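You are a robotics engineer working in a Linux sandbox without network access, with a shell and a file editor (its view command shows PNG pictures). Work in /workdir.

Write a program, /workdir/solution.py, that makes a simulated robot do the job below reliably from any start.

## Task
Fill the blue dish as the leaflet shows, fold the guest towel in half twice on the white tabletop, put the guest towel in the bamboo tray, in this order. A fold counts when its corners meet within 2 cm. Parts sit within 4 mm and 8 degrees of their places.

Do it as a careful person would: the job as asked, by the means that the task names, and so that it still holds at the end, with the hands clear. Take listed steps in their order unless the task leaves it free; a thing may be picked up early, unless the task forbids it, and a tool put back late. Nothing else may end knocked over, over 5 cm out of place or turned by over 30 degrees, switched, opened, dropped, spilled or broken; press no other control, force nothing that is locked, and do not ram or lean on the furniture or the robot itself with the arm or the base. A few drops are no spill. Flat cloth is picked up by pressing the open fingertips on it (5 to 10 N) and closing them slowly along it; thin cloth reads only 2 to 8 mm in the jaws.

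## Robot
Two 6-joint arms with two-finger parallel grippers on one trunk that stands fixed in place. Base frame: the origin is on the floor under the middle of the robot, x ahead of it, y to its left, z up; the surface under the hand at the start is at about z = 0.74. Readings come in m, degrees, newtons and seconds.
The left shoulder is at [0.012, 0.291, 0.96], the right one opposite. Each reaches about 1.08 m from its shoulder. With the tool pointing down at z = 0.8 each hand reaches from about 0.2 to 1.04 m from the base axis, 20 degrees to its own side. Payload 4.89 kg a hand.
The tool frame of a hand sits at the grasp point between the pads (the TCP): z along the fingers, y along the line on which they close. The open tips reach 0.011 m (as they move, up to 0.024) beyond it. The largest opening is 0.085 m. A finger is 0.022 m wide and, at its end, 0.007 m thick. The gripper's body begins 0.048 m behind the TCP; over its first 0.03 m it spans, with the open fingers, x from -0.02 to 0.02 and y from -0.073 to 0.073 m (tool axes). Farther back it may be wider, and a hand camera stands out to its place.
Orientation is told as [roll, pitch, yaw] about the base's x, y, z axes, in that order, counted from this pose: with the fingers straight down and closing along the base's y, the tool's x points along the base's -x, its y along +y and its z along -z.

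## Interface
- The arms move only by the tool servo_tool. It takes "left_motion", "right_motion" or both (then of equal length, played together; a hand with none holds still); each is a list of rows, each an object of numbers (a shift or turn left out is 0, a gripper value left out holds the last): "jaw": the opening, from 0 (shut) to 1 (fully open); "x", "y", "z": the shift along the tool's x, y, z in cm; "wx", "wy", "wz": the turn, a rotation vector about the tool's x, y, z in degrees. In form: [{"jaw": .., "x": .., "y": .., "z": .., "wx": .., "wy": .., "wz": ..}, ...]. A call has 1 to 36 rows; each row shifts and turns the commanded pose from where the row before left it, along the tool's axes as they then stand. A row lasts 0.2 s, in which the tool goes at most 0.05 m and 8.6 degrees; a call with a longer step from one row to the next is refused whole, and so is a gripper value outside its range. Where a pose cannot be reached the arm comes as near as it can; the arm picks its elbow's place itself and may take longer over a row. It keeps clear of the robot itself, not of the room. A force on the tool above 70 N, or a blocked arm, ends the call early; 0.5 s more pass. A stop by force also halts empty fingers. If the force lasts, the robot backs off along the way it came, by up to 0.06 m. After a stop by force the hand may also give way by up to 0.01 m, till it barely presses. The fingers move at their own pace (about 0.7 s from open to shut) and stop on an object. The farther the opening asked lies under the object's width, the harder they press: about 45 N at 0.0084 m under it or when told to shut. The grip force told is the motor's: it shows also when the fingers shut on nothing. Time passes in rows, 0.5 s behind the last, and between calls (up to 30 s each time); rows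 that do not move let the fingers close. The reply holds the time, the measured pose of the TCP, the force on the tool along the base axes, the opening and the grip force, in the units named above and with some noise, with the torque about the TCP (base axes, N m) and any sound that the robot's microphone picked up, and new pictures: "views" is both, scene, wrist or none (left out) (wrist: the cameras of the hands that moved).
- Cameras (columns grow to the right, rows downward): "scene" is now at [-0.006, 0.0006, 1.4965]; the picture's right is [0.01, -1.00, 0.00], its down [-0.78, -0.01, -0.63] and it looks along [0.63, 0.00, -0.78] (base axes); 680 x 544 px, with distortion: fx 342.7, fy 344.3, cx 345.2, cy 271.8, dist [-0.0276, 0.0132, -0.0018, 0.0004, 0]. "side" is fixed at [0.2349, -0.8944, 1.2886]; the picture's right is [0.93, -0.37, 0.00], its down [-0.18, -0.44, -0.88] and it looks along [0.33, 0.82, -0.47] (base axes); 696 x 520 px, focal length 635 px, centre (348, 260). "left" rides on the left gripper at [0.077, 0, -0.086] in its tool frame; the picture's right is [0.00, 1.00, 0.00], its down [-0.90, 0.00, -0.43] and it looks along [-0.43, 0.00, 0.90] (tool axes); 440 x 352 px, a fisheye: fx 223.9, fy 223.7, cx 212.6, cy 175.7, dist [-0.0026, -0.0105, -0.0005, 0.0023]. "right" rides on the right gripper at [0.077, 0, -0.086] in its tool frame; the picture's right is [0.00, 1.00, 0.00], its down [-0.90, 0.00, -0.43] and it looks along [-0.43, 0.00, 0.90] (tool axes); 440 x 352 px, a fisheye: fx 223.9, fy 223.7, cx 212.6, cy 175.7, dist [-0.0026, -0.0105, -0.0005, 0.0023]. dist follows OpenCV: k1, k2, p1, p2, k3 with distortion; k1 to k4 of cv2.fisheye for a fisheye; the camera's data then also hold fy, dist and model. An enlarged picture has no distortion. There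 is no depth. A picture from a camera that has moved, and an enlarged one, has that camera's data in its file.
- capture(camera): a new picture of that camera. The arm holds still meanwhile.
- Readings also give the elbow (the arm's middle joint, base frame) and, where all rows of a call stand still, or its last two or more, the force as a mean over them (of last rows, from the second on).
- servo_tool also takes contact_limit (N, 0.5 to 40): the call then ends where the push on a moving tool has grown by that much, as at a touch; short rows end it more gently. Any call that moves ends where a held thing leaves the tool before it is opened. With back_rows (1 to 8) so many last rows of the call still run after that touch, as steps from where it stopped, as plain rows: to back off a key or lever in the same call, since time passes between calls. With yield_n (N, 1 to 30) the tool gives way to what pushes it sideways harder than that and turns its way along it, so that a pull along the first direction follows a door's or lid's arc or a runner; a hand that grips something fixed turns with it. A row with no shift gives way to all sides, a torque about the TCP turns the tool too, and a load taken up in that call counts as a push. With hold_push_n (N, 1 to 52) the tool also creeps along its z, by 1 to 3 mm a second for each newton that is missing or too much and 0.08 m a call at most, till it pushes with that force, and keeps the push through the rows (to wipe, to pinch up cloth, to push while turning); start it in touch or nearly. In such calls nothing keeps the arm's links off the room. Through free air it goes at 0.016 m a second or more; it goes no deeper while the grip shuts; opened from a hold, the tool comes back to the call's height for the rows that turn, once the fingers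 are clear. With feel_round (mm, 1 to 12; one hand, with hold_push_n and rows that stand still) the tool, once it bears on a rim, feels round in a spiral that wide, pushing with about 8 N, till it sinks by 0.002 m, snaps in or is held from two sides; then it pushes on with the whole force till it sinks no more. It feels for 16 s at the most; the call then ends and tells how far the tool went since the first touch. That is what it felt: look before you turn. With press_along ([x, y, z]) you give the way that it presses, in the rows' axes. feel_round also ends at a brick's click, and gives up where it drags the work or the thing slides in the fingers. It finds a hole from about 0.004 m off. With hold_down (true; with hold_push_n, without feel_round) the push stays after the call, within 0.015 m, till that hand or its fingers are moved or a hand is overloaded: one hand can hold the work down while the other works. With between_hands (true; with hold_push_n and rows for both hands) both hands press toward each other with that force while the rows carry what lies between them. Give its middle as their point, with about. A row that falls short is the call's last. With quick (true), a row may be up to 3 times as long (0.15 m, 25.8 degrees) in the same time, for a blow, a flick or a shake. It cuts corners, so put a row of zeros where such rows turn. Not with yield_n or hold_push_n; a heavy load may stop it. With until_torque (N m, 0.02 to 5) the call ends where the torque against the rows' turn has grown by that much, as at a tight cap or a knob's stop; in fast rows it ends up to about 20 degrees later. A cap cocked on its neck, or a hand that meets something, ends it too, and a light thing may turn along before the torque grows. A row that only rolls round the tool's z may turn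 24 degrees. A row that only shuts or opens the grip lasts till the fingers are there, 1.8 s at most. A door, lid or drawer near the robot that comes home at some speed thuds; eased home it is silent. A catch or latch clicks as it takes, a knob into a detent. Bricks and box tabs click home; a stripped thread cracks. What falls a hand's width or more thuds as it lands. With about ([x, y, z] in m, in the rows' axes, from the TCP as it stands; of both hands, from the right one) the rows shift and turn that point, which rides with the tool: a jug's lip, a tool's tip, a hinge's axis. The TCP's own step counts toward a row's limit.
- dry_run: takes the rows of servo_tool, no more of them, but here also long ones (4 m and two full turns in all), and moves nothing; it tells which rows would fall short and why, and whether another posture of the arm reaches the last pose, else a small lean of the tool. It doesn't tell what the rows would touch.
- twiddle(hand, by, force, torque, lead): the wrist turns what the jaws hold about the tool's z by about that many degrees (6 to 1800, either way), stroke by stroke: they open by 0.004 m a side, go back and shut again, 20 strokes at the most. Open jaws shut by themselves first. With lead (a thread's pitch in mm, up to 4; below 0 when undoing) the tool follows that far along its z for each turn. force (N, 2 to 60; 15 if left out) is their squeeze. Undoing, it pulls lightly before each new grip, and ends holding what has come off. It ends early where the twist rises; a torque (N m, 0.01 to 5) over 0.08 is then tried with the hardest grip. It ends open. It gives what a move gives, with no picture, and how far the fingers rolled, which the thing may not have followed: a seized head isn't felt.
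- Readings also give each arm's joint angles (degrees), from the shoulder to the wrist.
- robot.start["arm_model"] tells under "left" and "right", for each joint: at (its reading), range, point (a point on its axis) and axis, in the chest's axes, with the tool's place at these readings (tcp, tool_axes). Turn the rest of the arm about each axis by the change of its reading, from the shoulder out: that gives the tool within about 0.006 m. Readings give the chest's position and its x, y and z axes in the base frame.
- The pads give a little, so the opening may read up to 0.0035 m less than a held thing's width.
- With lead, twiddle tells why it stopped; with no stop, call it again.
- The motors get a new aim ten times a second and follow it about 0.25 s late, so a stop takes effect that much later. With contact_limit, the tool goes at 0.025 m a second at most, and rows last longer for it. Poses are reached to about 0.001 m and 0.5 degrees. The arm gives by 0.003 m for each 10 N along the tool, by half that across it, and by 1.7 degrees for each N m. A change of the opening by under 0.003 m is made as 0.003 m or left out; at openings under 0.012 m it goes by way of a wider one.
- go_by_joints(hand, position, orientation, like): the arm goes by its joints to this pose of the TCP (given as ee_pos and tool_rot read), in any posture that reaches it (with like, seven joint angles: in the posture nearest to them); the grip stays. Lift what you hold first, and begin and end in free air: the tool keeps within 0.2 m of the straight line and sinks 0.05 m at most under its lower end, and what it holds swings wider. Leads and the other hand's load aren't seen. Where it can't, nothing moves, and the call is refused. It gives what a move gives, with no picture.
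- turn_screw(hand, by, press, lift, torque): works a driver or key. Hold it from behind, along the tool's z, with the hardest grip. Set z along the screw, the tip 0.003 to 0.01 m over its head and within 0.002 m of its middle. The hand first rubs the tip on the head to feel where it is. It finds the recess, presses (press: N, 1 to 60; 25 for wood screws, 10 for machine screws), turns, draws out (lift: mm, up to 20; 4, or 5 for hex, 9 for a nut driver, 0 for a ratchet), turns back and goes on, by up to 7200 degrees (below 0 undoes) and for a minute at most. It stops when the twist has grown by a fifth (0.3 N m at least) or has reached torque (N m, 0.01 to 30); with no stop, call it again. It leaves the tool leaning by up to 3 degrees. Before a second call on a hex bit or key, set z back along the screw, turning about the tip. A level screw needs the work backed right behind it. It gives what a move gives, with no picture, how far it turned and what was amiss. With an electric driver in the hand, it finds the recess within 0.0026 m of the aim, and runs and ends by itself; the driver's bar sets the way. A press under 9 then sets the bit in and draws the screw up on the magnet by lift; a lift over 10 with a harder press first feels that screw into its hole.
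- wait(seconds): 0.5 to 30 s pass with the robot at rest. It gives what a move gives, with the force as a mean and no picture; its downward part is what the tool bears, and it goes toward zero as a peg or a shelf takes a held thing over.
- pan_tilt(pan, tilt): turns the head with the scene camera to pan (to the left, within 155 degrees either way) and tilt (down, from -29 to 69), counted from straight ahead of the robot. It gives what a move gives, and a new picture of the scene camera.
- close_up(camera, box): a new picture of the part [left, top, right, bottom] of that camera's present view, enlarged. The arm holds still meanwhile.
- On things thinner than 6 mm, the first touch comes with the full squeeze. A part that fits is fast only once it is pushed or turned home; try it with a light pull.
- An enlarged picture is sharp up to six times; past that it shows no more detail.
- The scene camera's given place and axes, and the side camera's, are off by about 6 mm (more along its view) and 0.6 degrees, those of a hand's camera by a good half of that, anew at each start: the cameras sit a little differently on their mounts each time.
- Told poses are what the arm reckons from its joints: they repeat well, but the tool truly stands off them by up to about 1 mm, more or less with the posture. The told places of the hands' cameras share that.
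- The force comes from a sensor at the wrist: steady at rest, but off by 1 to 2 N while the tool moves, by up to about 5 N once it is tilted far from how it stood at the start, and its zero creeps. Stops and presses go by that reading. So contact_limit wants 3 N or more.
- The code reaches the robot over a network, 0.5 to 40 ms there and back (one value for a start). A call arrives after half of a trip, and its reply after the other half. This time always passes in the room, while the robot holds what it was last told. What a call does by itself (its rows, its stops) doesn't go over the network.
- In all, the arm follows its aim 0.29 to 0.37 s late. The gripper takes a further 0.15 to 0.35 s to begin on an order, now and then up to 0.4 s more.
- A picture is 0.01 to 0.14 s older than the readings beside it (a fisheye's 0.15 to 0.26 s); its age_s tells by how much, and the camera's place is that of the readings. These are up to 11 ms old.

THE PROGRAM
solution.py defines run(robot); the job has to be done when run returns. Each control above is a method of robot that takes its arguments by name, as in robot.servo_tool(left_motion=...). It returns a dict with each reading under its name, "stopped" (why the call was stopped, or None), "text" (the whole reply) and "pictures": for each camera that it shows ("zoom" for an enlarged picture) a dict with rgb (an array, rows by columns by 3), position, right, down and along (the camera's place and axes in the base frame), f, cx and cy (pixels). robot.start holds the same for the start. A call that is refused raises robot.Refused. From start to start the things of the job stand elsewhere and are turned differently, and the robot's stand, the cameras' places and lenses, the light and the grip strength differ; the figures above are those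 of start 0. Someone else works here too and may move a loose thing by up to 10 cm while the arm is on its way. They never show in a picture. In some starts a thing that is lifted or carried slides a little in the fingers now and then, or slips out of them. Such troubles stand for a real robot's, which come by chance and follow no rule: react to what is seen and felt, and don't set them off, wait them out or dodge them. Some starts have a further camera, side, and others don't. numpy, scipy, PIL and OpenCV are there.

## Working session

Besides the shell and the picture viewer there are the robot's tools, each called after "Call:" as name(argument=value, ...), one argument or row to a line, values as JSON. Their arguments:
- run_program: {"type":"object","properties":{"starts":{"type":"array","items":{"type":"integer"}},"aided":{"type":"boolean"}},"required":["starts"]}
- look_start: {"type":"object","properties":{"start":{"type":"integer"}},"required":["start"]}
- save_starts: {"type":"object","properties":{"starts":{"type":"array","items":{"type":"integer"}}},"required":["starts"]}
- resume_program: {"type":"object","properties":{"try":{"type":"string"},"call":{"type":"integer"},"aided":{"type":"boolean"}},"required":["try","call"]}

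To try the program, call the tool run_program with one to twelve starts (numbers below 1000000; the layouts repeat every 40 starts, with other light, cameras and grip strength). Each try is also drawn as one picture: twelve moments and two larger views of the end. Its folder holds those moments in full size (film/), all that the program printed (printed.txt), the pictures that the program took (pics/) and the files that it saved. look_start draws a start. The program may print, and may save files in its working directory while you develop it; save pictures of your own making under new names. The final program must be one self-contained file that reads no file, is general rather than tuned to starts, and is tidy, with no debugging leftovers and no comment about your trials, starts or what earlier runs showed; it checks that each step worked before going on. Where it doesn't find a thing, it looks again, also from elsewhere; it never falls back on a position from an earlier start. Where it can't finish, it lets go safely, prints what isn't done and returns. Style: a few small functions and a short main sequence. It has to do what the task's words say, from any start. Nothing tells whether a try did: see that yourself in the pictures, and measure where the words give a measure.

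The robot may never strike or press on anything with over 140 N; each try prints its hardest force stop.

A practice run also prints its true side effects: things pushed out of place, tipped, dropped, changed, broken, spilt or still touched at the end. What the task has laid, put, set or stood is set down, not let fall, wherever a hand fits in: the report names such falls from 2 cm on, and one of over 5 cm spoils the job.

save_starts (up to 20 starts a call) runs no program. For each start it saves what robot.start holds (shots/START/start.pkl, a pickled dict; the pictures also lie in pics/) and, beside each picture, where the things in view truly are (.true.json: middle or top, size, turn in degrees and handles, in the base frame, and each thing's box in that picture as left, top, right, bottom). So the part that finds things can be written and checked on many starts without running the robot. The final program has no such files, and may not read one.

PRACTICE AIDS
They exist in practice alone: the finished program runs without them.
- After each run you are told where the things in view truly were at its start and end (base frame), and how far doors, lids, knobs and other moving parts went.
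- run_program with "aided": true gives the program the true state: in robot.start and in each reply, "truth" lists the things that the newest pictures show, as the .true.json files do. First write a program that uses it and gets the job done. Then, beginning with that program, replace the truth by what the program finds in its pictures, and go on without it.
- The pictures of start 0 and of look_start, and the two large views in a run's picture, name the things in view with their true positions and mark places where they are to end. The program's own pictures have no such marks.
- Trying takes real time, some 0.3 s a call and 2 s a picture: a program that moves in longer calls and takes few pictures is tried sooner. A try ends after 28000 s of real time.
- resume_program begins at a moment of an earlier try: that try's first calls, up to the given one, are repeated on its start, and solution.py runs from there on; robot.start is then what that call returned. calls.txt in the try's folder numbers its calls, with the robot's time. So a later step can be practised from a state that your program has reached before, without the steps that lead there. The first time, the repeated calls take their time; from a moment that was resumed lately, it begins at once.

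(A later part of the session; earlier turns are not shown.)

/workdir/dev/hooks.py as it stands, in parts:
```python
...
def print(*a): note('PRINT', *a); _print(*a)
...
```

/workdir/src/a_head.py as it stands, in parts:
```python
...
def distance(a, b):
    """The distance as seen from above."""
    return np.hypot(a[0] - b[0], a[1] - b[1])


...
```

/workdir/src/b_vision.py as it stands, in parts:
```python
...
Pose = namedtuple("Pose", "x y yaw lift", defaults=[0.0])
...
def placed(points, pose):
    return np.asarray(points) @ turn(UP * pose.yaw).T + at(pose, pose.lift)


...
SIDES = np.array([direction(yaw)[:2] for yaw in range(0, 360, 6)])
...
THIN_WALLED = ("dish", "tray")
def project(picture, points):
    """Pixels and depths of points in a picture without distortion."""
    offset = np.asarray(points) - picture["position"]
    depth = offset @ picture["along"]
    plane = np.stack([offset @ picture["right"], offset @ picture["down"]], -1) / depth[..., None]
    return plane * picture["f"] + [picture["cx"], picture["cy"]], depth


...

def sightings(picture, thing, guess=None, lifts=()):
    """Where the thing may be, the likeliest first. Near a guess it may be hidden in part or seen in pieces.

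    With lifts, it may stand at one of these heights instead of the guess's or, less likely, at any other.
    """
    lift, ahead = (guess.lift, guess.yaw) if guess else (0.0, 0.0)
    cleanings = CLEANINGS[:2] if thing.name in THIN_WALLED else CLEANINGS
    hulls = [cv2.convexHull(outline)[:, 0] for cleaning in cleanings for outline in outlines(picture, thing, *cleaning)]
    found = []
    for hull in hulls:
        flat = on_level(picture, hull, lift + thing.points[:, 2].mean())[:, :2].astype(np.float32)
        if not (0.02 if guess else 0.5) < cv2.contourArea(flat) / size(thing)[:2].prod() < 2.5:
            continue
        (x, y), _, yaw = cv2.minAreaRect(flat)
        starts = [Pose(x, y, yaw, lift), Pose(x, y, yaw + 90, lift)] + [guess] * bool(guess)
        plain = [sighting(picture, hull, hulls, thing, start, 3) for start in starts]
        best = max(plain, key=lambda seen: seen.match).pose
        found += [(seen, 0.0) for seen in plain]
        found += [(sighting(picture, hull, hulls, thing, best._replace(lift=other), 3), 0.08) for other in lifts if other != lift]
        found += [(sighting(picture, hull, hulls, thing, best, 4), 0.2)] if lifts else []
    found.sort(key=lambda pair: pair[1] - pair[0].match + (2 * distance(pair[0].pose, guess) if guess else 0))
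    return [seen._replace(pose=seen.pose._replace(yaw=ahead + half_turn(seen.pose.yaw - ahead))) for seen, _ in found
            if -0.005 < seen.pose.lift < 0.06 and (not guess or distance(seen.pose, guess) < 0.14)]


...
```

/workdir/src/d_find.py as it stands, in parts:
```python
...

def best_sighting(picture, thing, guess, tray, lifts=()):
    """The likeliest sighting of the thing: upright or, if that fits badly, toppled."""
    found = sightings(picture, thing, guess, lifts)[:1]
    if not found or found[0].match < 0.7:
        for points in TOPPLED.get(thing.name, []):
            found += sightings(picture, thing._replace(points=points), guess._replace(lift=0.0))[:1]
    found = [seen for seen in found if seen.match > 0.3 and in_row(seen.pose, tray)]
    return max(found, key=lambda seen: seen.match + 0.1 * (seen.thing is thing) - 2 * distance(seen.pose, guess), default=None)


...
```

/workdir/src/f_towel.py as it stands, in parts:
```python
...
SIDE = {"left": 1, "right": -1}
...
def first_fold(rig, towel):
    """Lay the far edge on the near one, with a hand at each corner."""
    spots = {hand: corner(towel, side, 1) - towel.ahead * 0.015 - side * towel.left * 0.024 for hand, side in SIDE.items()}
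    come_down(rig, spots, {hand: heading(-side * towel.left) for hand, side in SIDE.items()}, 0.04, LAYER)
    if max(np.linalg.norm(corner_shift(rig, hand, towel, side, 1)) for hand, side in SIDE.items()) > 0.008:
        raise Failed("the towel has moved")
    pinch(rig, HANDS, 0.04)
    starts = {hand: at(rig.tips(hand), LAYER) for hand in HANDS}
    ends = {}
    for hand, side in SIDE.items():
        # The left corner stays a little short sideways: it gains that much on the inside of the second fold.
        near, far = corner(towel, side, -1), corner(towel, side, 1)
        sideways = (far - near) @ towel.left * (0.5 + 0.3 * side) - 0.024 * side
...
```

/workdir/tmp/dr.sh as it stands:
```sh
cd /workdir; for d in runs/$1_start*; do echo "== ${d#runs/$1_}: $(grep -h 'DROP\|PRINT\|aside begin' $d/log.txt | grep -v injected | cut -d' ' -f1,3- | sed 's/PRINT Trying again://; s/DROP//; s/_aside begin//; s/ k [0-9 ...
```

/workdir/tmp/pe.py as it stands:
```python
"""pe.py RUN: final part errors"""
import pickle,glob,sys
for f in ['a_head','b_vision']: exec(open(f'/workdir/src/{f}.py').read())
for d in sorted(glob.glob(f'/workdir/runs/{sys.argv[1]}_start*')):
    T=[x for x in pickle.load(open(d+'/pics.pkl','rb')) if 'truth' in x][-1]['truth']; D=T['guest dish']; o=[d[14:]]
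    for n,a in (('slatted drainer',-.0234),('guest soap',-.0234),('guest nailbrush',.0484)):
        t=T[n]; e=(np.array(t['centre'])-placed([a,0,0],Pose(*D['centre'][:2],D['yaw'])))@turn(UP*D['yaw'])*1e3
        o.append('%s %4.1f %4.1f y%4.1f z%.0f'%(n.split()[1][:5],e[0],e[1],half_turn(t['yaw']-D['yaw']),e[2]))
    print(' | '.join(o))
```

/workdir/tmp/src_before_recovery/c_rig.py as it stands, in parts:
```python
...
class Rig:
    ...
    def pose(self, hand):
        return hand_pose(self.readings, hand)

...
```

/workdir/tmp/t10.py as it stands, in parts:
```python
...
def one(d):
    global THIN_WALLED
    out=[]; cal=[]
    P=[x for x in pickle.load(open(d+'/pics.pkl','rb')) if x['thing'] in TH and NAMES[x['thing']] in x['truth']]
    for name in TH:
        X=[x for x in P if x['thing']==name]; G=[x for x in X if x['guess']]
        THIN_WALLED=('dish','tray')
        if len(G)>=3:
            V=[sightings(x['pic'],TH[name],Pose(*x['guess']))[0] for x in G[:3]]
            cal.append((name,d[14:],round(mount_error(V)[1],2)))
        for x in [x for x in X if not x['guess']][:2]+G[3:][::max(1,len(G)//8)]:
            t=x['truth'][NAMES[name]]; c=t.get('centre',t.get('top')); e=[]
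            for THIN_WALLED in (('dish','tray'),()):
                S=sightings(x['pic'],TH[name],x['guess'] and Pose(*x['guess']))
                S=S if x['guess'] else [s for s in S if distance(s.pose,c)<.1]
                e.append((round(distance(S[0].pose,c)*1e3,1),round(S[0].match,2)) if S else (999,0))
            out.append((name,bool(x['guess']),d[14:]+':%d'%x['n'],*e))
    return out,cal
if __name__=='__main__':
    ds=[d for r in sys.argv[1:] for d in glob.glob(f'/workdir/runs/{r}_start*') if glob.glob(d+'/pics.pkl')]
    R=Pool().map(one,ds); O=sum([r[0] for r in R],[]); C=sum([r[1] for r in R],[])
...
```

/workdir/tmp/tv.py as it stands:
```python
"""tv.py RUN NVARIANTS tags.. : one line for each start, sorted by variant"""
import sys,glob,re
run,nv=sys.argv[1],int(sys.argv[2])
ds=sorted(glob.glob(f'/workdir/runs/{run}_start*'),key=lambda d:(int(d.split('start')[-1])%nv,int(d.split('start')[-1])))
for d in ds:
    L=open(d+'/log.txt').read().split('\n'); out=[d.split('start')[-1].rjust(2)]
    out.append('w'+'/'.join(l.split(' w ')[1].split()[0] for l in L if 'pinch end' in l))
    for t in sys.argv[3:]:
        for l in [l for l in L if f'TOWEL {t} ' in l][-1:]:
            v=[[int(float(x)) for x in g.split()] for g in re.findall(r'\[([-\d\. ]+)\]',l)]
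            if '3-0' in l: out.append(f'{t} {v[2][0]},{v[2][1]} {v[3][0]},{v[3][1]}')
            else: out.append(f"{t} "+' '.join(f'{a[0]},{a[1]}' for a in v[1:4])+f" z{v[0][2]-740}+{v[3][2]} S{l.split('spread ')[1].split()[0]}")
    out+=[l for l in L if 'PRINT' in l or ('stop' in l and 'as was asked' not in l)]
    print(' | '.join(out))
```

Call:
run_program(
  starts=[86,92,95,120,121,122,123,124,125,127,128,129],
  aided=true,
)

```text
start 86: the program ran to its end; ended at 491 s after 249 calls; force stops 0; side effects: none; picture: runs/024_start86/film.png
truly, at the start (base frame, m): guest dish middle [0.623, -0.224, 0.748], turned -90.0 degrees; slatted drainer middle [0.815, -0.47, 0.748], turned 75.0 degrees; guest soap middle [0.911, -0.382, 0.751], turned 136.0 degrees; guest nailbrush middle [0.795, -0.273, 0.754], turned 117.0 degrees; guest towel middle [0.831, 0.063, 0.743], its own corners [[0.661, 0.261, 0.743], [0.717, -0.156, 0.743], [0.992, -0.13, 0.743], [0.936, 0.287, 0.743]], 100% lying open; white tabletop top [0.92, 0.05, 0.74], turned -90.0 degrees; bamboo tray top [0.78, 0.435, 0.745], turned -90.0 degrees; bamboo tray middle [0.78, 0.435, 0.751], turned -90.0 degrees
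truly, at the end (base frame, m): guest dish middle [0.624, -0.223, 0.748], turned -91.0 degrees; slatted drainer middle [0.624, -0.199, 0.753], turned 90.0 degrees; guest soap middle [0.626, -0.201, 0.773], turned -91.0 degrees; guest nailbrush middle [0.624, -0.271, 0.759], turned -92.0 degrees; guest towel middle [0.774, 0.444, 0.758], its own corners [[0.708, 0.348, 0.768], [0.711, 0.346, 0.748], [0.71, 0.347, 0.754], [0.712, 0.341, 0.759]], 26% lying open; white tabletop top [0.92, 0.05, 0.74], turned -90.0 degrees; bamboo tray top [0.78, 0.435, 0.745], turned -90.0 degrees

start 92: the program ran to its end; ended at 422 s after 231 calls; force stops 0; side effects: none; picture: runs/024_start92/film.png
truly, at the start (base frame, m): guest dish middle [0.701, -0.345, 0.748], turned -17.0 degrees; slatted drainer middle [0.502, -0.425, 0.748], turned 14.0 degrees; guest soap middle [0.663, -0.508, 0.751], turned -158.0 degrees; guest nailbrush middle [0.517, -0.338, 0.754], turned -36.0 degrees; guest towel middle [0.616, -0.02, 0.743], its own corners [[0.443, 0.175, 0.743], [0.506, -0.242, 0.743], [0.781, -0.21, 0.743], [0.717, 0.206, 0.743]], 100% lying open; white tabletop top [0.77, 0.0, 0.74], turned -90.0 degrees; bamboo tray top [0.63, 0.385, 0.745], turned -90.0 degrees; bamboo tray middle [0.63, 0.385, 0.751], turned -90.0 degrees
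truly, at the end (base frame, m): guest dish middle [0.701, -0.345, 0.748], turned -17.0 degrees; slatted drainer middle [0.68, -0.338, 0.753], turned -18.0 degrees; guest soap middle [0.679, -0.338, 0.773], turned 162.0 degrees; guest nailbrush middle [0.748, -0.361, 0.759], turned -17.0 degrees; guest towel middle [0.624, 0.391, 0.758], its own corners [[0.555, 0.295, 0.768], [0.561, 0.293, 0.748], [0.559, 0.294, 0.754], [0.561, 0.288, 0.759]], 26% lying open; white tabletop top [0.77, 0.0, 0.74], turned -90.0 degrees; bamboo tray top [0.63, 0.385, 0.745], turned -90.0 degrees

start 95: the program ran to its end; ended at 370 s after 202 calls; force stops 0; side effects: none; picture: runs/024_start95/film.png
truly, at the start (base frame, m): guest dish middle [0.646, -0.45, 0.748], turned -179.0 degrees; slatted drainer middle [0.766, -0.224, 0.748], turned -4.0 degrees; guest soap middle [0.881, -0.267, 0.751], turned 133.0 degrees; guest nailbrush middle [0.731, -0.356, 0.754], turned 159.0 degrees; guest towel middle [0.771, 0.071, 0.743], its own corners [[0.588, 0.257, 0.743], [0.672, -0.156, 0.743], [0.945, -0.111, 0.743], [0.861, 0.301, 0.743]], 100% lying open; white tabletop top [0.87, 0.05, 0.74], turned -90.0 degrees; bamboo tray top [0.73, 0.435, 0.745], turned -90.0 degrees; bamboo tray middle [0.73, 0.435, 0.751], turned -90.0 degrees
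truly, at the end (base frame, m): guest dish middle [0.646, -0.45, 0.748], turned -179.0 degrees; slatted drainer middle [0.67, -0.451, 0.753], turned 0.0 degrees; guest soap middle [0.669, -0.451, 0.773], turned -180.0 degrees; guest nailbrush middle [0.597, -0.452, 0.759], turned -179.0 degrees; guest towel middle [0.722, 0.44, 0.758], its own corners [[0.654, 0.345, 0.769], [0.655, 0.346, 0.748], [0.653, 0.345, 0.753], [0.657, 0.338, 0.757]], 26% lying open; white tabletop top [0.87, 0.05, 0.74], turned -90.0 degrees; bamboo tray top [0.73, 0.435, 0.745], turned -90.0 degrees

start 120: the program ran to its end; ended at 377 s after 198 calls; force stops 0; side effects: none; picture: runs/024_start120/film.png
truly, at the start (base frame, m): guest dish middle [0.462, -0.348, 0.748], turned -84.0 degrees; slatted drainer middle [0.561, -0.303, 0.748], turned 93.0 degrees; guest soap middle [0.716, -0.311, 0.751], turned -67.0 degrees; guest nailbrush middle [0.64, -0.495, 0.754], turned -67.0 degrees; guest towel middle [0.637, 0.018, 0.743], its own corners [[0.47, 0.218, 0.743], [0.522, -0.2, 0.743], [0.797, -0.177, 0.743], [0.745, 0.241, 0.743]], 100% lying open; white tabletop top [0.72, 0.0, 0.74], turned -90.0 degrees; bamboo tray top [0.58, 0.385, 0.745], turned -90.0 degrees; bamboo tray middle [0.58, 0.385, 0.751], turned -90.0 degrees; leaflet middle [0.912, -0.191, 0.873], turned -92.0 degrees
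truly, at the end (base frame, m): guest dish middle [0.462, -0.348, 0.748], turned -84.0 degrees; slatted drainer middle [0.46, -0.325, 0.753], turned 96.0 degrees; guest soap middle [0.46, -0.325, 0.773], turned -84.0 degrees; guest nailbrush middle [0.467, -0.395, 0.759], turned -84.0 degrees; guest towel middle [0.576, 0.393, 0.758], its own corners [[0.505, 0.3, 0.768], [0.512, 0.295, 0.748], [0.51, 0.296, 0.754], [0.512, 0.292, 0.759]], 27% lying open; white tabletop top [0.72, 0.0, 0.74], turned -90.0 degrees; bamboo tray top [0.58, 0.385, 0.745], turned -90.0 degrees

start 121: the program ran to its end; ended at 381 s after 204 calls; force stops 0; side effects: none; picture: runs/024_start121/film.png
truly, at the start (base frame, m): guest dish middle [0.625, -0.335, 0.748], turned -80.0 degrees; slatted drainer middle [0.762, -0.271, 0.748], turned -36.0 degrees; guest soap middle [0.811, -0.5, 0.751], turned 130.0 degrees; guest nailbrush middle [0.854, -0.27, 0.754], turned 165.0 degrees; guest towel middle [0.74, -0.001, 0.743], its own corners [[0.571, 0.198, 0.743], [0.625, -0.22, 0.743], [0.9, -0.196, 0.743], [0.847, 0.222, 0.743]], 100% lying open; white tabletop top [0.87, 0.0, 0.74], turned -90.0 degrees; bamboo tray top [0.73, 0.385, 0.745], turned -90.0 degrees; bamboo tray middle [0.73, 0.385, 0.751], turned -90.0 degrees; leaflet middle [1.016, -0.327, 0.873], turned -93.0 degrees
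truly, at the end (base frame, m): guest dish middle [0.625, -0.335, 0.748], turned -80.0 degrees; slatted drainer middle [0.62, -0.311, 0.753], turned -80.0 degrees; guest soap middle [0.621, -0.312, 0.773], turned 100.0 degrees; guest nailbrush middle [0.633, -0.382, 0.759], turned 100.0 degrees; guest towel middle [0.722, 0.389, 0.757], its own corners [[0.648, 0.299, 0.767], [0.656, 0.292, 0.748], [0.654, 0.293, 0.754], [0.653, 0.29, 0.759]], 27% lying open; white tabletop top [0.87, 0.0, 0.74], turned -90.0 degrees; bamboo tray top [0.73, 0.385, 0.745], turned -90.0 degrees

start 122: the program ran to its end; ended at 359 s after 203 calls; force stops 0; side effects: none; picture: runs/024_start122/film.png
truly, at the start (base frame, m): guest dish middle [0.537, -0.417, 0.748], turned 70.0 degrees; slatted drainer middle [0.785, -0.249, 0.748], turned 144.0 degrees; guest soap middle [0.5, -0.276, 0.751], turned -163.0 degrees; guest nailbrush middle [0.673, -0.313, 0.754], turned -122.0 degrees; guest towel middle [0.599, 0.076, 0.743], its own corners [[0.439, 0.281, 0.743], [0.477, -0.138, 0.743], [0.753, -0.124, 0.743], [0.715, 0.295, 0.743]], 100% lying open; white tabletop top [0.77, 0.05, 0.74], turned -90.0 degrees; bamboo tray top [0.63, 0.435, 0.745], turned -90.0 degrees
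truly, at the end (base frame, m): guest dish middle [0.537, -0.417, 0.748], turned 70.0 degrees; slatted drainer middle [0.529, -0.44, 0.753], turned -111.0 degrees; guest soap middle [0.529, -0.44, 0.773], turned -111.0 degrees; guest nailbrush middle [0.554, -0.372, 0.759], turned -111.0 degrees; guest towel middle [0.626, 0.44, 0.757], its own corners [[0.559, 0.346, 0.767], [0.567, 0.335, 0.748], [0.566, 0.337, 0.754], [0.571, 0.336, 0.759]], 27% lying open; white tabletop top [0.77, 0.05, 0.74], turned -90.0 degrees; bamboo tray top [0.63, 0.435, 0.745], turned -90.0 degrees

start 123: the program ran to its end; ended at 415 s after 215 calls; force stops 0; side effects: none; picture: runs/024_start123/film.png
truly, at the start (base frame, m): guest dish middle [0.579, -0.284, 0.748], turned -170.0 degrees; slatted drainer middle [0.806, -0.358, 0.748], turned -49.0 degrees; guest soap middle [0.757, -0.528, 0.751], turned -43.0 degrees; guest nailbrush middle [0.772, -0.256, 0.754], turned -41.0 degrees; guest towel middle [0.689, -0.001, 0.743], its own corners [[0.522, 0.198, 0.743], [0.575, -0.22, 0.743], [0.85, -0.196, 0.743], [0.797, 0.222, 0.743]], 100% lying open; white tabletop top [0.82, 0.0, 0.74], turned -90.0 degrees; bamboo tray top [0.68, 0.385, 0.745], turned -90.0 degrees; bamboo tray middle [0.68, 0.385, 0.751], turned -90.0 degrees
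truly, at the end (base frame, m): guest dish middle [0.579, -0.284, 0.748], turned -170.0 degrees; slatted drainer middle [0.602, -0.281, 0.753], turned 10.0 degrees; guest soap middle [0.602, -0.28, 0.773], turned 10.0 degrees; guest nailbrush middle [0.532, -0.294, 0.759], turned 10.0 degrees; guest towel middle [0.675, 0.393, 0.758], its own corners [[0.606, 0.298, 0.768], [0.615, 0.294, 0.748], [0.611, 0.295, 0.754], [0.611, 0.289, 0.76]], 26% lying open; white tabletop top [0.82, 0.0, 0.74], turned -90.0 degrees; bamboo tray top [0.68, 0.385, 0.745], turned -90.0 degrees

start 124: the program ran to its end; ended at 426 s after 230 calls; force stops 0; side effects: none; picture: runs/024_start124/film.png
truly, at the start (base frame, m): guest dish middle [0.627, -0.428, 0.748], turned 171.0 degrees; slatted drainer middle [0.768, -0.341, 0.748], turned 93.0 degrees; guest soap middle [0.868, -0.37, 0.751], turned -74.0 degrees; guest nailbrush middle [0.72, -0.527, 0.754], turned 33.0 degrees; guest towel middle [0.715, -0.028, 0.743], its own corners [[0.554, 0.176, 0.743], [0.594, -0.243, 0.743], [0.87, -0.227, 0.743], [0.829, 0.191, 0.743]], 100% lying open; white tabletop top [0.87, -0.05, 0.74], turned -90.0 degrees; bamboo tray top [0.73, 0.335, 0.745], turned -90.0 degrees; bamboo tray middle [0.73, 0.335, 0.751], turned -90.0 degrees
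truly, at the end (base frame, m): guest dish middle [0.627, -0.428, 0.748], turned 171.0 degrees; slatted drainer middle [0.651, -0.432, 0.753], turned 171.0 degrees; guest soap middle [0.651, -0.431, 0.773], turned -9.0 degrees; guest nailbrush middle [0.581, -0.421, 0.759], turned -9.0 degrees; guest towel middle [0.723, 0.339, 0.757], its own corners [[0.653, 0.243, 0.769], [0.659, 0.244, 0.748], [0.656, 0.245, 0.754], [0.658, 0.233, 0.76]], 26% lying open; white tabletop top [0.87, -0.05, 0.74], turned -90.0 degrees; bamboo tray top [0.73, 0.335, 0.745], turned -90.0 degrees

start 125: the program ran to its end; ended at 410 s after 209 calls; force stops 0; side effects: none; picture: runs/024_start125/film.png
truly, at the start (base frame, m): guest dish middle [0.687, -0.36, 0.748], turned 52.0 degrees; slatted drainer middle [0.771, -0.196, 0.748], turned -167.0 degrees; guest soap middle [0.945, -0.158, 0.751], turned 134.0 degrees; guest nailbrush middle [0.806, -0.352, 0.754], turned 5.0 degrees; guest towel middle [0.782, 0.11, 0.743], its own corners [[0.627, 0.319, 0.743], [0.655, -0.101, 0.743], [0.931, -0.094, 0.743], [0.903, 0.326, 0.743]], 100% lying open; white tabletop top [0.92, 0.1, 0.74], turned -90.0 degrees; bamboo tray top [0.78, 0.485, 0.745], turned -90.0 degrees
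truly, at the end (base frame, m): guest dish middle [0.687, -0.36, 0.748], turned 52.0 degrees; slatted drainer middle [0.673, -0.378, 0.753], turned -127.0 degrees; guest soap middle [0.672, -0.378, 0.773], turned -127.0 degrees; guest nailbrush middle [0.716, -0.321, 0.759], turned 53.0 degrees; guest towel middle [0.772, 0.496, 0.758], its own corners [[0.702, 0.402, 0.768], [0.706, 0.4, 0.748], [0.703, 0.401, 0.754], [0.706, 0.395, 0.758]], 25% lying open; white tabletop top [0.92, 0.1, 0.74], turned -90.0 degrees; bamboo tray top [0.78, 0.485, 0.745], turned -90.0 degrees

start 127: the program ran to its end; ended at 703 s after 398 calls; force stops 0; side effects: none; picture: runs/024_start127/film.png
truly, at the start (base frame, m): guest dish middle [0.464, -0.47, 0.748], turned 60.0 degrees; slatted drainer middle [0.708, -0.415, 0.748], turned -84.0 degrees; guest soap middle [0.608, -0.32, 0.751], turned 71.0 degrees; guest nailbrush middle [0.587, -0.438, 0.754], turned 52.0 degrees; guest towel middle [0.606, -0.043, 0.743], its own corners [[0.422, 0.142, 0.743], [0.509, -0.27, 0.743], [0.781, -0.224, 0.743], [0.694, 0.188, 0.743]], 100% lying open; white tabletop top [0.72, -0.05, 0.74], turned -90.0 degrees; bamboo tray top [0.58, 0.335, 0.745], turned -90.0 degrees; bamboo tray middle [0.58, 0.335, 0.751], turned -90.0 degrees
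truly, at the end (base frame, m): guest dish middle [0.464, -0.47, 0.748], turned 59.0 degrees; slatted drainer middle [0.452, -0.491, 0.753], turned 60.0 degrees; guest soap middle [0.452, -0.491, 0.773], turned 59.0 degrees; guest nailbrush middle [0.49, -0.429, 0.759], turned 59.0 degrees; guest towel middle [0.578, 0.344, 0.758], its own corners [[0.513, 0.248, 0.769], [0.517, 0.242, 0.748], [0.514, 0.243, 0.754], [0.52, 0.241, 0.759]], 26% lying open; white tabletop top [0.72, -0.05, 0.74], turned -90.0 degrees; bamboo tray top [0.58, 0.335, 0.745], turned -90.0 degrees

start 128: the program ran to its end; ended at 387 s after 204 calls; force stops 0; side effects: none; picture: runs/024_start128/film.png
truly, at the start (base frame, m): guest dish middle [0.605, -0.273, 0.748], turned 179.0 degrees; slatted drainer middle [0.706, -0.457, 0.748], turned 132.0 degrees; guest soap middle [0.745, -0.205, 0.751], turned -100.0 degrees; guest nailbrush middle [0.842, -0.24, 0.754], turned -65.0 degrees; guest towel middle [0.745, 0.05, 0.743], its own corners [[0.571, 0.244, 0.743], [0.636, -0.172, 0.743], [0.91, -0.14, 0.743], [0.845, 0.276, 0.743]], 100% lying open; white tabletop top [0.82, 0.05, 0.74], turned -90.0 degrees; bamboo tray top [0.68, 0.435, 0.745], turned -90.0 degrees; bamboo tray middle [0.68, 0.435, 0.751], turned -90.0 degrees
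truly, at the end (base frame, m): guest dish middle [0.605, -0.273, 0.748], turned 179.0 degrees; slatted drainer middle [0.63, -0.275, 0.753], turned 179.0 degrees; guest soap middle [0.629, -0.273, 0.773], turned 179.0 degrees; guest nailbrush middle [0.557, -0.273, 0.759], turned -2.0 degrees; guest towel middle [0.676, 0.437, 0.757], its own corners [[0.606, 0.341, 0.767], [0.613, 0.341, 0.748], [0.61, 0.339, 0.754], [0.61, 0.335, 0.759]], 27% lying open; white tabletop top [0.82, 0.05, 0.74], turned -90.0 degrees; bamboo tray top [0.68, 0.435, 0.745], turned -90.0 degrees

start 129: the program ran to its end; ended at 390 s after 200 calls; force stops 0; side effects: none; picture: runs/024_start129/film.png
truly, at the start (base frame, m): guest dish middle [0.768, -0.255, 0.748], turned 26.0 degrees; slatted drainer middle [0.802, -0.456, 0.748], turned -32.0 degrees; guest soap middle [0.91, -0.379, 0.751], turned 59.0 degrees; guest nailbrush middle [0.567, -0.32, 0.754], turned -26.0 degrees; guest towel middle [0.771, 0.079, 0.743], its own corners [[0.597, 0.273, 0.743], [0.662, -0.143, 0.743], [0.937, -0.111, 0.743], [0.871, 0.305, 0.743]], 100% lying open; white tabletop top [0.87, 0.05, 0.74], turned -90.0 degrees; bamboo tray top [0.73, 0.435, 0.745], turned -90.0 degrees; bamboo tray middle [0.73, 0.435, 0.751], turned -90.0 degrees
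truly, at the end (base frame, m): guest dish middle [0.768, -0.255, 0.748], turned 26.0 degrees; slatted drainer middle [0.747, -0.266, 0.753], turned 26.0 degrees; guest soap middle [0.748, -0.266, 0.773], turned 26.0 degrees; guest nailbrush middle [0.811, -0.234, 0.759], turned 26.0 degrees; guest towel middle [0.727, 0.446, 0.758], its own corners [[0.666, 0.347, 0.769], [0.666, 0.345, 0.748], [0.665, 0.343, 0.754], [0.67, 0.341, 0.759]], 26% lying open; white tabletop top [0.87, 0.05, 0.74], turned -90.0 degrees; bamboo tray top [0.73, 0.435, 0.745], turned -90.0 degrees
```

```bash
cd /workdir; sh tmp/dr.sh 024 | cut -c1-420; python3 tmp/tv.py 024 1 fold2 tray | cut -c1-130; echo; grep -v "begin\|see dish" runs/024_start127/log.txt | cut -c1-105 | head -90
```

```text
== start120: 
== start121: 
== start122: #53  SLIP;
== start123: #130  the towel has moved;
== start124: #128  the towel has moved;#143  the towel has moved;
== start125: #25  the drainer notin;
== start127: #29  SLIP;#51  the drainer notin;#73  the drainer notin;#95  the drainer notin;#117  the drainer notin;#139  the drainer notin;#161  the drainer notin;#183  the drainer notin;
== start128: 
== start129: 
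== start86: #27  the drainer notin;
== start92: #28  SLIP;#68  the soap notin;
== start95: 
024_start120 | drain  0.3  0.4 y 0.0 z13 | soap  0.3  0.4 y 0.0 z33 | nailb -1.1  0.1 y 0.0 z19
024_start121 | drain -1.1 -0.8 y 0.0 z13 | soap  0.1  0.1 y 0.0 z33 | nailb -0.7 -0.3 y 0.0 z19
024_start122 | drain -0.9 -0.3 y-1.0 z13 | soap -0.9 -0.3 y-1.0 z33 | nailb -0.3 -0.6 y-1.0 z19
024_start123 | drain  0.2  1.0 y 0.0 z13 | soap  0.1  0.1 y 0.0 z33 | nailb -0.4  1.7 y 0.0 z19
024_start124 | drain -0.9  0.2 y 0.0 z13 | soap -0.8 -0.8 y 0.0 z33 | nailb -1.9  0.3 y 0.0 z19
024_start125 | drain  0.6 -0.0 y 1.0 z13 | soap -0.0  0.7 y 1.0 z33 | nailb  0.2  1.2 y 1.0 z19
024_start127 | drain -0.8 -0.5 y 1.0 z13 | soap -0.8 -0.5 y 0.0 z33 | nailb  0.1 -1.2 y 0.0 z19
024_start128 | drain -1.6  1.6 y 0.0 z13 | soap -0.6 -0.4 y 0.0 z33 | nailb -0.4  0.8 y-1.0 z19
024_start129 | drain -0.3 -0.7 y 0.0 z13 | soap  0.6 -1.1 y 0.0 z33 | nailb -0.5  0.0 y 0.0 z19
024_start86 | drain -0.6 -0.4 y 1.0 z13 | soap  1.4  1.6 y 0.0 z33 | nailb -0.4  0.8 y-1.0 z19
024_start92 | drain  1.3  0.6 y-1.0 z13 | soap  0.3  0.3 y-1.0 z33 | nailb  1.2 -1.6 y 0.0 z19
024_start95 | drain -0.6  1.4 y-1.0 z13 | soap  0.4  1.4 y-1.0 z33 | nailb  0.6  1.1 y 0.0 z19
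86 | w5.3/8.4/10.1 | fold2 1,-1 -6,2 5,-2 z3+22 S11.7 | tray 1,-1 -5,1 2,-3 z8+20 S8.1 | #27 t46 PRINT Trying again: the drainer i
92 | w4.1/8.2/9.9 | fold2 2,-2 -5,2 5,-5 z3+20 S12.2 | tray 1,-2 -5,0 2,-6 z8+20 S9.2 | #28 t48   stop stopped in row 6 (right han
95 | w3.9/8.2/10.5 | fold2 -2,-2 -7,2 1,1 z3+23 S8.1 | tray -1,-2 -8,2 -1,-1 z8+21 S8.2
120 | w5.2/7.5/10.0 | fold2 2,-1 -4,3 5,-2 z3+20 S10.3 | tray 1,-2 -3,0 5,-7 z8+20 S10.6
121 | w4.3/7.1/10.4 | fold2 0,-2 -6,1 2,-3 z3+20 S8.9 | tray 1,-2 -2,-3 7,-8 z8+19 S10.6
122 | w4.5/8.4/12.0 | fold2 1,-1 -7,4 2,-4 z3+21 S12.0 | tray 2,-1 1,4 11,-7 z8+19 S15.6 | #53 t93   stop stopped in row 6 (right 
123 | w6.0/10.0/10.0 | fold2 1,-5 -6,-3 8,-8 z3+19 S14.9 | tray 1,-4 -5,-4 4,-9 z8+20 S10.3 | #130 t239 PRINT Trying again: the to
124 | w3.9/9.9/9.6 | fold2 2,-2 -8,1 6,-3 z3+21 S14.6 | tray 1,-3 -11,-1 -1,-6 z8+21 S12.2 | #128 t229 PRINT Trying again: the tow
125 | w4.1/7.1/10.0 | fold2 1,-3 -5,3 3,-1 z3+20 S8.9 | tray 1,-3 -5,0 2,-4 z8+20 S8.1 | #25 t44 PRINT Trying again: the drainer i
127 | w5.2/7.6/10.4 | fold2 4,-2 -3,7 4,2 z3+21 S11.7 | tray 1,-3 -1,3 6,-4 z8+21 S9.9 | #29 t50   stop stopped in row 11 (right h
128 | w4.4/7.6/10.4 | fold2 -2,-2 -5,0 4,-4 z3+20 S9.8 | tray -2,-3 -6,-3 0,-7 z8+19 S7.2
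129 | w4.3/7.2/11.5 | fold2 -2,-1 -3,6 3,3 z3+21 S7.1 | tray -2,-1 -4,4 2,0 z8+21 S7.2

#21 t31   see drainer tilt0 err(0.6 0.7 -0.8 l0.0) m0.93 l0.0
#23 t32   see drainer tilt0 err(0.2 0.4 -1.0 l0.0) m0.92 l0.0
#26 t43   felt 45.1 of 46.0, tips 11.1 [0.5, -0.3, 1.2]
#28 t47 pick end R [ 0.709 -0.414  0.816] w 85.3 54.7
#29 t50   stop stopped in row 11 (right hand): the held thing left the tool; the commanded pose is now th
#29 t50 set_down FAILED stopped in row 11 (right hand): the held thing left the tool; the commanded pose 
#29 t50 PRINT Trying again: stopped in row 11 (right hand): the held thing left the tool; the commanded p
#36 t60   see drainer tilt28 err(-5.0 2.1 0.1 l4.0) m0.45 l0.0
#38 t62   see drainer tilt28 err(-3.7 2.6 -0.6 l4.0) m0.44 l0.0
#40 t63   see drainer tilt28 err(-3.9 2.7 -0.2 l4.0) m0.43 l0.0
#45 t70   see drainer tilt28 err(55.2 -23.7 -0.2 l4.0) m0.41 l0.0
#47 t72   see drainer tilt28 err(55.6 -23.9 -0.2 l4.0) m0.41 l0.0
#50 t82   felt 45.4 of 46.0, tips 11.5 [0.7, -0.3, 0.8]
#51 t84 pick FAILED the drainer is not in the fingers
#51 t84 PRINT Trying again: the drainer is not in the fingers
#58 t96   see drainer tilt28 err(55.8 -23.0 0.8 l4.0) m0.41 l0.0
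#60 t98   see drainer tilt28 err(55.4 -23.5 -0.1 l4.0) m0.41 l0.0
#62 t99   see drainer tilt28 err(55.8 -22.9 0.9 l4.0) m0.41 l0.0
#67 t107   see drainer tilt28 err(55.8 -24.3 -1.1 l4.0) m0.40 l0.0
#69 t108   see drainer tilt28 err(55.4 -24.1 0.1 l4.0) m0.41 l0.0
#72 t119   felt 45.0 of 46.0, tips 11.2 [0.5, -0.6, 0.5]
#73 t121 pick FAILED the drainer is not in the fingers
#73 t121 PRINT Trying again: the drainer is not in the fingers
#80 t133   see drainer tilt28 err(55.4 -24.0 -0.4 l4.0) m0.41 l0.0
#82 t134   see drainer tilt28 err(55.9 -23.2 0.6 l4.0) m0.41 l0.0
#84 t136   see drainer tilt28 err(55.3 -23.7 -0.4 l4.0) m0.41 l0.0
#89 t144   see drainer tilt28 err(54.9 -23.6 -0.3 l4.0) m0.40 l0.0
#91 t145   see drainer tilt28 err(56.1 -24.0 -0.2 l4.0) m0.40 l0.0
#94 t156   felt 45.4 of 46.0, tips 10.4 [0.2, -0.5, 0.8]
#95 t157 pick FAILED the drainer is not in the fingers
#95 t157 PRINT Trying again: the drainer is not in the fingers
#102 t169   see drainer tilt28 err(55.5 -24.1 -0.7 l4.0) m0.41 l0.0
#104 t171   see drainer tilt28 err(55.8 -23.1 0.6 l4.0) m0.41 l0.0
#106 t172   see drainer tilt28 err(55.2 -23.7 -0.6 l4.0) m0.41 l0.0
#111 t180   see drainer tilt28 err(55.5 -24.2 -0.0 l4.0) m0.41 l0.0
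#113 t182   see drainer tilt28 err(55.1 -23.7 -0.5 l4.0) m0.41 l0.0
#116 t192   felt 45.8 of 46.0, tips 10.5 [0.7, -0.7, 0.4]
#117 t194 pick FAILED the drainer is not in the fingers
#117 t194 PRINT Trying again: the drainer is not in the fingers
#124 t205   see drainer tilt28 err(56.0 -23.7 0.1 l4.0) m0.41 l0.0
#126 t207   see drainer tilt28 err(55.5 -23.7 0.2 l4.0) m0.40 l0.0
#128 t208   see drainer tilt28 err(56.0 -23.8 -0.0 l4.0) m0.41 l0.0
#133 t216   see drainer tilt28 err(55.4 -24.0 -0.5 l4.0) m0.41 l0.0
#135 t218   see drainer tilt28 err(55.6 -23.9 -0.5 l4.0) m0.41 l0.0
#138 t228   felt 45.1 of 46.0, tips 11.4 [0.3, -0.7, 0.9]
#139 t230 pick FAILED the drainer is not in the fingers
#139 t230 PRINT Trying again: the drainer is not in the fingers
#146 t242   see drainer tilt28 err(55.6 -23.3 0.5 l4.0) m0.41 l0.0
#148 t244   see drainer tilt28 err(55.5 -23.6 -0.4 l4.0) m0.41 l0.0
#150 t245   see drainer tilt28 err(55.9 -23.2 0.6 l4.0) m0.41 l0.0
#155 t253   see drainer tilt28 err(55.3 -24.5 -0.4 l4.0) m0.41 l0.0
#157 t255   see drainer tilt28 err(55.4 -23.4 -0.3 l4.0) m0.41 l0.0
#160 t265   felt 45.5 of 46.0, tips 11.2 [0.2, -0.6, 1.0]
#161 t267 pick FAILED the drainer is not in the fingers
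#161 t267 PRINT Trying again: the drainer is not in the fingers
#168 t279   see drainer tilt28 err(55.7 -23.1 0.8 l4.0) m0.41 l0.0
#170 t280   see drainer tilt28 err(55.4 -21.8 2.2 l4.0) m0.36 l0.0
#172 t282   see drainer tilt28 err(55.5 -23.3 0.3 l4.0) m0.41 l0.0
#177 t290   see drainer tilt28 err(54.8 -23.6 -0.3 l4.0) m0.42 l0.0
#179 t291   see drainer tilt28 err(55.3 -23.9 -0.5 l4.0) m0.41 l0.0
#182 t302   felt 45.4 of 46.0, tips 11.0 [0.2, -1.0, 0.7]
#183 t304 pick FAILED the drainer is not in the fingers
#183 t304 PRINT Trying again: the drainer is not in the fingers
#190 t316   see drainer tilt28 err(55.9 -23.6 -0.1 l4.0) m0.40 l0.0
#192 t317   see drainer tilt28 err(55.9 -23.5 0.5 l4.0) m0.41 l0.0
#194 t319   see drainer tilt28 err(55.5 -23.8 -0.3 l4.0) m0.41 l0.0
#199 t327   see drainer tilt28 err(-1.8 2.2 -1.8 l4.0) m0.47 l0.0
#201 t328   see drainer tilt28 err(-3.8 2.4 -0.8 l4.0) m0.43 l0.0
#204 t339   felt 46.3 of 46.0, tips 10.8 [0.9, -0.5, 0.5]
#206 t342 pick end R [ 0.61  -0.465  0.816] w 85.3 54.7
#208 t346   see drainer tilt28 err(11.6 17.4 -2.2 l3.1) m0.52 l49.1
#210 t355   felt 39.6 of 47.0, tips 17.8 [0.6, -0.8, 0.2]
#213 t360 set_down end R [ 0.44  -0.512  0.818] w 85.3 85.3
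#217 t363   see drainer tilt0 err(0.8 -0.2 -0.2 l-0.0) m0.95 l5.0
#220 t373   stop stopped in row 32 (right hand): the force on the tool changed by as much as was asked; t
#220 t373   felt 45.3 of 46.0, tips 16.2 [0.4, -0.9, 1.2]
#222 t378 pick end R [ 0.437 -0.518  0.816] w 85.3 54.7
#224 t379   see drainer tilt0 err(1.0 -1.0 -0.4 l-0.9) m0.98 l43.1
#226 t387   stop stopped in row 29 (right hand): the force on the tool changed by as much as was asked; t
#226 t387   felt 40.0 of 41.0, tips 16.7 [-0.1, -0.8, 0.7]
#229 t392 set_down end R [ 0.453 -0.491  0.817] w 85.3 85.3
#233 t395   see drainer tilt0 err(0.5 -0.9 -0.9 l-0.0) m0.94 l5.0
#240 t404   see soap tilt0 err(0.5 -0.6 -0.3 l0.0) m0.97 l0.0
#242 t406   see soap tilt0 err(0.8 -0.5 -0.2 l0.0) m0.98 l0.0
#245 t416   felt 45.6 of 46.0, tips 6.8 [0.5, -0.4, 0.3]
#247 t420 pick end R [ 0.609 -0.321  0.815] w 85.3 44.0
#249 t423   see soap tilt1 err(1.1 -1.0 -0.6 l0.1) m0.87 l48.1
#251 t430   felt 25.2 of 29.0, tips 28.6 [-0.1, -0.5, -0.1]
#254 t435 set_down end R [ 0.453 -0.491  0.831] w 85.3 84.8
#258 t438   see soap tilt0 err(0.7 0.2 -0.2 l-0.0) m0.98 l22.0
```

```bash
cd /workdir; for s in 123 124; do grep -B4 -A1 "PRINT" runs/024_start$s/log.txt | cut -c1-150; done; grep -h "corner shift left 1 -1" runs/024_start*/log.txt runs/018_start*/log.txt | awk -F'[][]' '{print $2}' | awk '{printf "%.0f,%.0f ", $1,$2}'; python3 tmp/mk2.py 024_start127:36 024_start127:47 024_start127:60
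```

```text
#124 t229 extent [0.43  0.292] folds 0 in tray False
#125 t229 TOWEL fold0 C0 [505. 238. 743.] C1 [ 510. -182.  743.] 3-0 [-10. 276.   0.] 2-1 [-12. 277.   0.] top 0.745
#129 t239   corner shift left 1 1 [-3.879  7.663  0.   ]
#130 t239   corner shift right -1 1 [ 2.034 -4.639  0.   ]
#130 t239 PRINT Trying again: the towel has moved
#139 t256 extent [0.431 0.293] folds 0 in tray False
#122 t220 extent [0.429 0.292] folds 0 in tray False
#123 t220 TOWEL fold0 C0 [556. 189. 743.] C1 [ 559. -230.  743.] 3-0 [ -9. 277.   0.] 2-1 [-12. 277.   0.] top 0.746
#127 t229   corner shift left 1 1 [-3.486  7.537  0.   ]
#128 t229   corner shift right -1 1 [-0.486 -3.25   0.   ]
#128 t229 PRINT Trying again: the towel has moved
#137 t246 extent [0.429 0.291] folds 0 in tray False
#138 t246 TOWEL fold0 C0 [556. 189. 743.] C1 [ 559. -230.  743.] 3-0 [ -9. 277.   0.] 2-1 [-12. 277.   0.] top 0.746
#142 t256   corner shift left 1 1 [-3.509  7.519  0.   ]
#143 t256   corner shift right -1 1 [-0.323 -2.696  0.   ]
#143 t256 PRINT Trying again: the towel has moved
#152 t273 extent [0.429 0.292] folds 0 in tray False
14,1 -5,3 -2,-1 15,1 -2,2 1,-3 14,3 -3,-1 -2,-4 12,2 -5,2 -4,-3 14,3 -5,3 -3,-4 13,-3 -3,0 0,-0 13,0 -3,-2 1,-4 17,3 -4,1 -2,-2 14,1 -3,-0 -1,-3 14,2 -5,3 -3,-3 13,1 -6,5 -4,-1 14,1 -2,3 -3,-2 14,2 -3,3 -3,-2 17,-0 -2,1 -1,-2 16,2 -4,2 -2,-3 15,-1 -3,2 -1,-0 14,1 -3,3 -0,-3 16,2 -4,1 -3,-3 14,-1 -1,4 -0,-2 17,2 -3,3 -0,-3 15,2 -4,3 -2,-2 17,1 -5,1 -4,-4 15,1 -2,4 -1,-2 16,3 -3,3 -2,-5 
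```

View /workdir/tmp/m0.png

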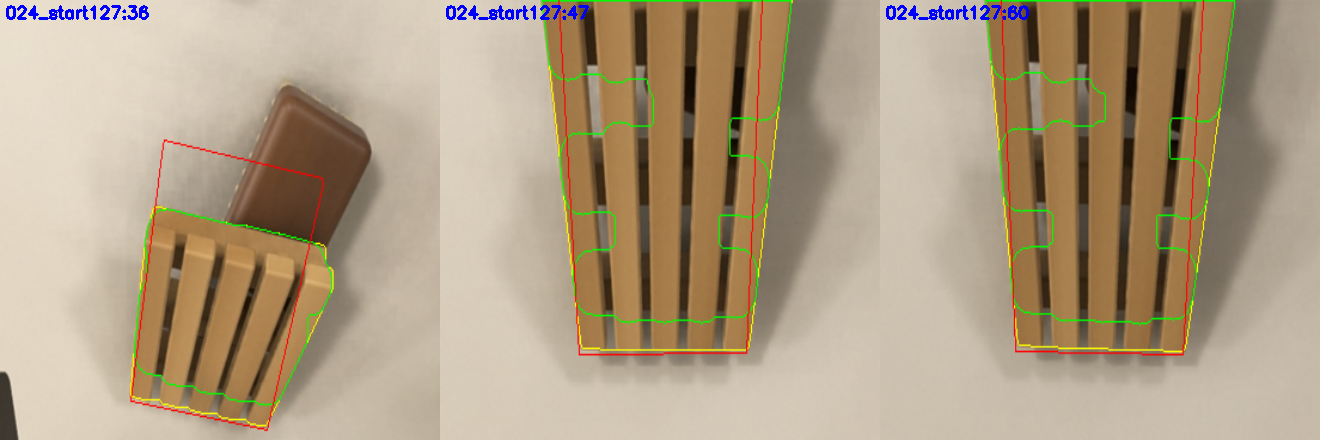

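```bash
cd /workdir; for k in "left 1 1" "right -1 1"; do echo "$k"; grep -h "corner shift $k " runs/024_start*/log.txt runs/018_start*/log.txt runs/017_start*/log.txt | awk -F'[][]' '{print $2}' | awk '{printf "%.0f,%.0f ", $1,$2}'; echo; done
```

```text
left 1 1
-1,4 0,5 -4,3 -4,8 -2,5 -3,8 -4,8 -1,6 1,3 -4,5 -3,6 -1,4 -1,5 -0,5 1,3 -1,5 -0,0 -0,5 1,2 -1,6 -3,6 1,3 -2,4 1,6 -4,2 0,5 -2,3 -2,4 -1,3 -5,6 -1,5 -4,3 -2,6 -1,4 -0,5 -3,4 -1,5 
right -1 1
1,-3 0,-3 1,-2 2,-5 3,-3 -0,-3 -0,-3 -0,-3 2,-7 2,-4 -2,-6 0,-6 0,-5 2,-4 -3,-4 -1,-3 2,-6 -0,-5 0,-6 0,-7 -0,-6 -1,-6 -1,-3 -1,-0 -0,-5 -0,-5 1,-1 -2,-5 2,-4 -0,-3 0,-5 0,-5 -1,-4 0,-7 0,-4 1,-6 3,-4 
```

```bash
cd /workdir; cp src/b_vision.py tmp/b_vision_prev.py; python3 - <<'E'
def sub(f,a,b):
    s=open(f).read(); assert s.count(a)==1,(f,a,s.count(a)); open(f,'w').write(s.replace(a,b))
sub('src/f_towel.py','for hand, side in SIDE.items()) > 0.008:','for hand, side in SIDE.items()) > 0.013:')
sub('src/b_vision.py','''def sightings(picture, thing, guess=None, lifts=()):''','''def is_plausible(seen, guess):
    """Whether the fitted thing is within reach of the guess and, if it is solid, has its middle within the patch."""
    middle = project(seen.picture, placed(seen.thing.points.mean(0), seen.pose))[0]
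    covered = seen.thing.name in THIN_WALLED or (SIDES @ middle < (seen.hull @ SIDES.T).max(0)).all()
    return covered and -0.005 < seen.pose.lift < 0.06 and (not guess or distance(seen.pose, guess) < 0.14)


def sightings(picture, thing, guess=None, lifts=()):''')
sub('src/b_vision.py','''for seen, _ in found
            if -0.005 < seen.pose.lift < 0.06 and (not guess or distance(seen.pose, guess) < 0.14)]''','''
            for seen, _ in found if is_plausible(seen, guess)]''')
s=open('src/b_vision.py').read().replace('- ahead))) \n','- ahead)))\n'); open('src/b_vision.py','w').write(s)
E
cat > tmp/t11.py <<'E'
"""parts: best_sighting with the previous and the present vision code"""
import pickle,glob,sys,collections,numpy as np
from multiprocessing import Pool
def load(v):
    g={}
    for f in ['src/a_head',v,'src/c_rig','src/d_find','src/e_dish']: exec(open(f'/workdir/{f}.py').read(),g)
    return g
A,B=load('tmp/b_vision_prev'),load('src/b_vision')
NAMES = {'drainer': 'slatted drainer', 'soap': 'guest soap', 'nailbrush': 'guest nailbrush'}
def one(d):
    out=[]; done=set()
    for x in pickle.load(open(d+'/pics.pkl','rb')):
        if x['thing'] not in NAMES or x['guess'] is None or len(x['free'])!=2 or x['n'] in done: continue
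        done.add(x['n']); t=x['truth'][NAMES[x['thing']]]; c=t['centre']; tr=x['truth']['bamboo tray']; e=[]
        for g in (A,B):
            part={p.thing.name:p for p in g['PARTS']}[x['thing']]; Pose=g['Pose']
            s=g['best_sighting'](x['pic'],part.thing,Pose(*x['guess']),Pose(*tr.get('top',tr.get('centre'))[:2],0),x['free'])
            e.append((int(g['distance'](s.pose,c)*1e3),float(round(s.match,2))) if s else (-1,0))
        out.append((d[14:].replace('_start','/')+':%d'%x['n'],x['thing'][:4],int(t.get('tilt',0)),*e))
    return out
if __name__=='__main__':
    ds=[d for r in sys.argv[1:] for d in glob.glob(f'/workdir/runs/{r}_start*') if glob.glob(d+'/pics.pkl')]
    O=sum(Pool().map(one,ds,1),[]); print(len(O))
    print('changed',[o for o in O if o[3]!=o[4]][:40])
    print('still far',[o for o in O if o[4][0]>12][:30])
E
OMP_NUM_THREADS=1 timeout 570 python3 tmp/t11.py 023 024
```

```text
390
changed [('023/93:152', 'nail', 78, (91, 0.4), (-1, 0)), ('023/85:34', 'drai', 0, (67, 0.34), (18, 0.37)), ('023/96:187', 'nail', 90, (88, 0.43), (110, 0.48)), ('024/127:45', 'drai', 28, (60, 0.41), (3, 0.46)), ('024/127:47', 'drai', 28, (60, 0.41), (3, 0.44)), ('024/127:58', 'drai', 28, (60, 0.41), (3, 0.44)), ('024/127:60', 'drai', 28, (60, 0.41), (3, 0.46)), ('024/127:62', 'drai', 28, (60, 0.41), (3, 0.45)), ('024/127:67', 'drai', 28, (60, 0.4), (2, 0.47)), ('024/127:69', 'drai', 28, (60, 0.41), (3, 0.44)), ('024/127:80', 'drai', 28, (60, 0.41), (3, 0.44)), ('024/127:82', 'drai', 28, (60, 0.41), (3, 0.44)), ('024/127:84', 'drai', 28, (60, 0.41), (2, 0.46)), ('024/127:89', 'drai', 28, (59, 0.4), (3, 0.45)), ('024/127:91', 'drai', 28, (60, 0.4), (2, 0.45)), ('024/127:102', 'drai', 28, (60, 0.41), (3, 0.43)), ('024/127:104', 'drai', 28, (60, 0.41), (3, 0.43)),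 ('024/127:106', 'drai', 28, (60, 0.41), (3, 0.45)), ('024/127:111', 'drai', 28, (60, 0.41), (2, 0.46)), ('024/127:113', 'drai', 28, (59, 0.41), (3, 0.45)), ('024/127:124', 'drai', 28, (60, 0.41), (2, 0.44)), ('024/127:126', 'drai', 28, (60, 0.4), (3, 0.45)), ('024/127:128', 'drai', 28, (60, 0.41), (3, 0.45)), ('024/127:133', 'drai', 28, (60, 0.41), (3, 0.47)), ('024/127:135', 'drai', 28, (60, 0.41), (3, 0.44)), ('024/127:146', 'drai', 28, (60, 0.41), (3, 0.44)), ('024/127:148', 'drai', 28, (60, 0.41), (3, 0.46)), ('024/127:150', 'drai', 28, (60, 0.41), (3, 0.45)), ('024/127:155', 'drai', 28, (60, 0.41), (2, 0.46)), ('024/127:157', 'drai', 28, (60, 0.41), (3, 0.44)), ('024/127:168', 'drai', 28, (60, 0.41), (3, 0.44)), ('024/127:170', 'drai', 28, (59, 0.36), (3, 0.46)), ('024/127:172', 'drai', 28, (60, 0.41), (3, 0.47)), ('024/127:177', 'drai', 28, (59, 0.42), (3, 0.46)), ('024/127:179', 'drai', 28, (60, 0.41), (3, 0.45)), ('024/127:190', 'drai', 28, (60, 0.4), (3, 0.42)), ('024/127:192', 'drai', 28, (60, 0.41), (3, 0.45)), ('024/127:194', 'drai', 28, (60, 0.41), (3, 0.45))]
still far [('023/93:132', 'nail', 78, (46, 0.32), (46, 0.32)), ('023/93:134', 'nail', 78, (42, 0.53), (42, 0.53)), ('023/93:150', 'nail', 78, (110, 0.44), (110, 0.44)), ('023/93:154', 'nail', 78, (98, 0.32), (98, 0.32)), ('023/85:34', 'drai', 0, (67, 0.34), (18, 0.37)), ('023/85:36', 'drai', 0, (16, 0.56), (16, 0.56)), ('023/96:187', 'nail', 90, (88, 0.43), (110, 0.48)), ('023/96:189', 'nail', 90, (137, 0.47), (137, 0.47)), ('023/96:191', 'nail', 90, (136, 0.42), (136, 0.42)), ('024/86:34', 'drai', 0, (19, 0.47), (19, 0.47))]
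```

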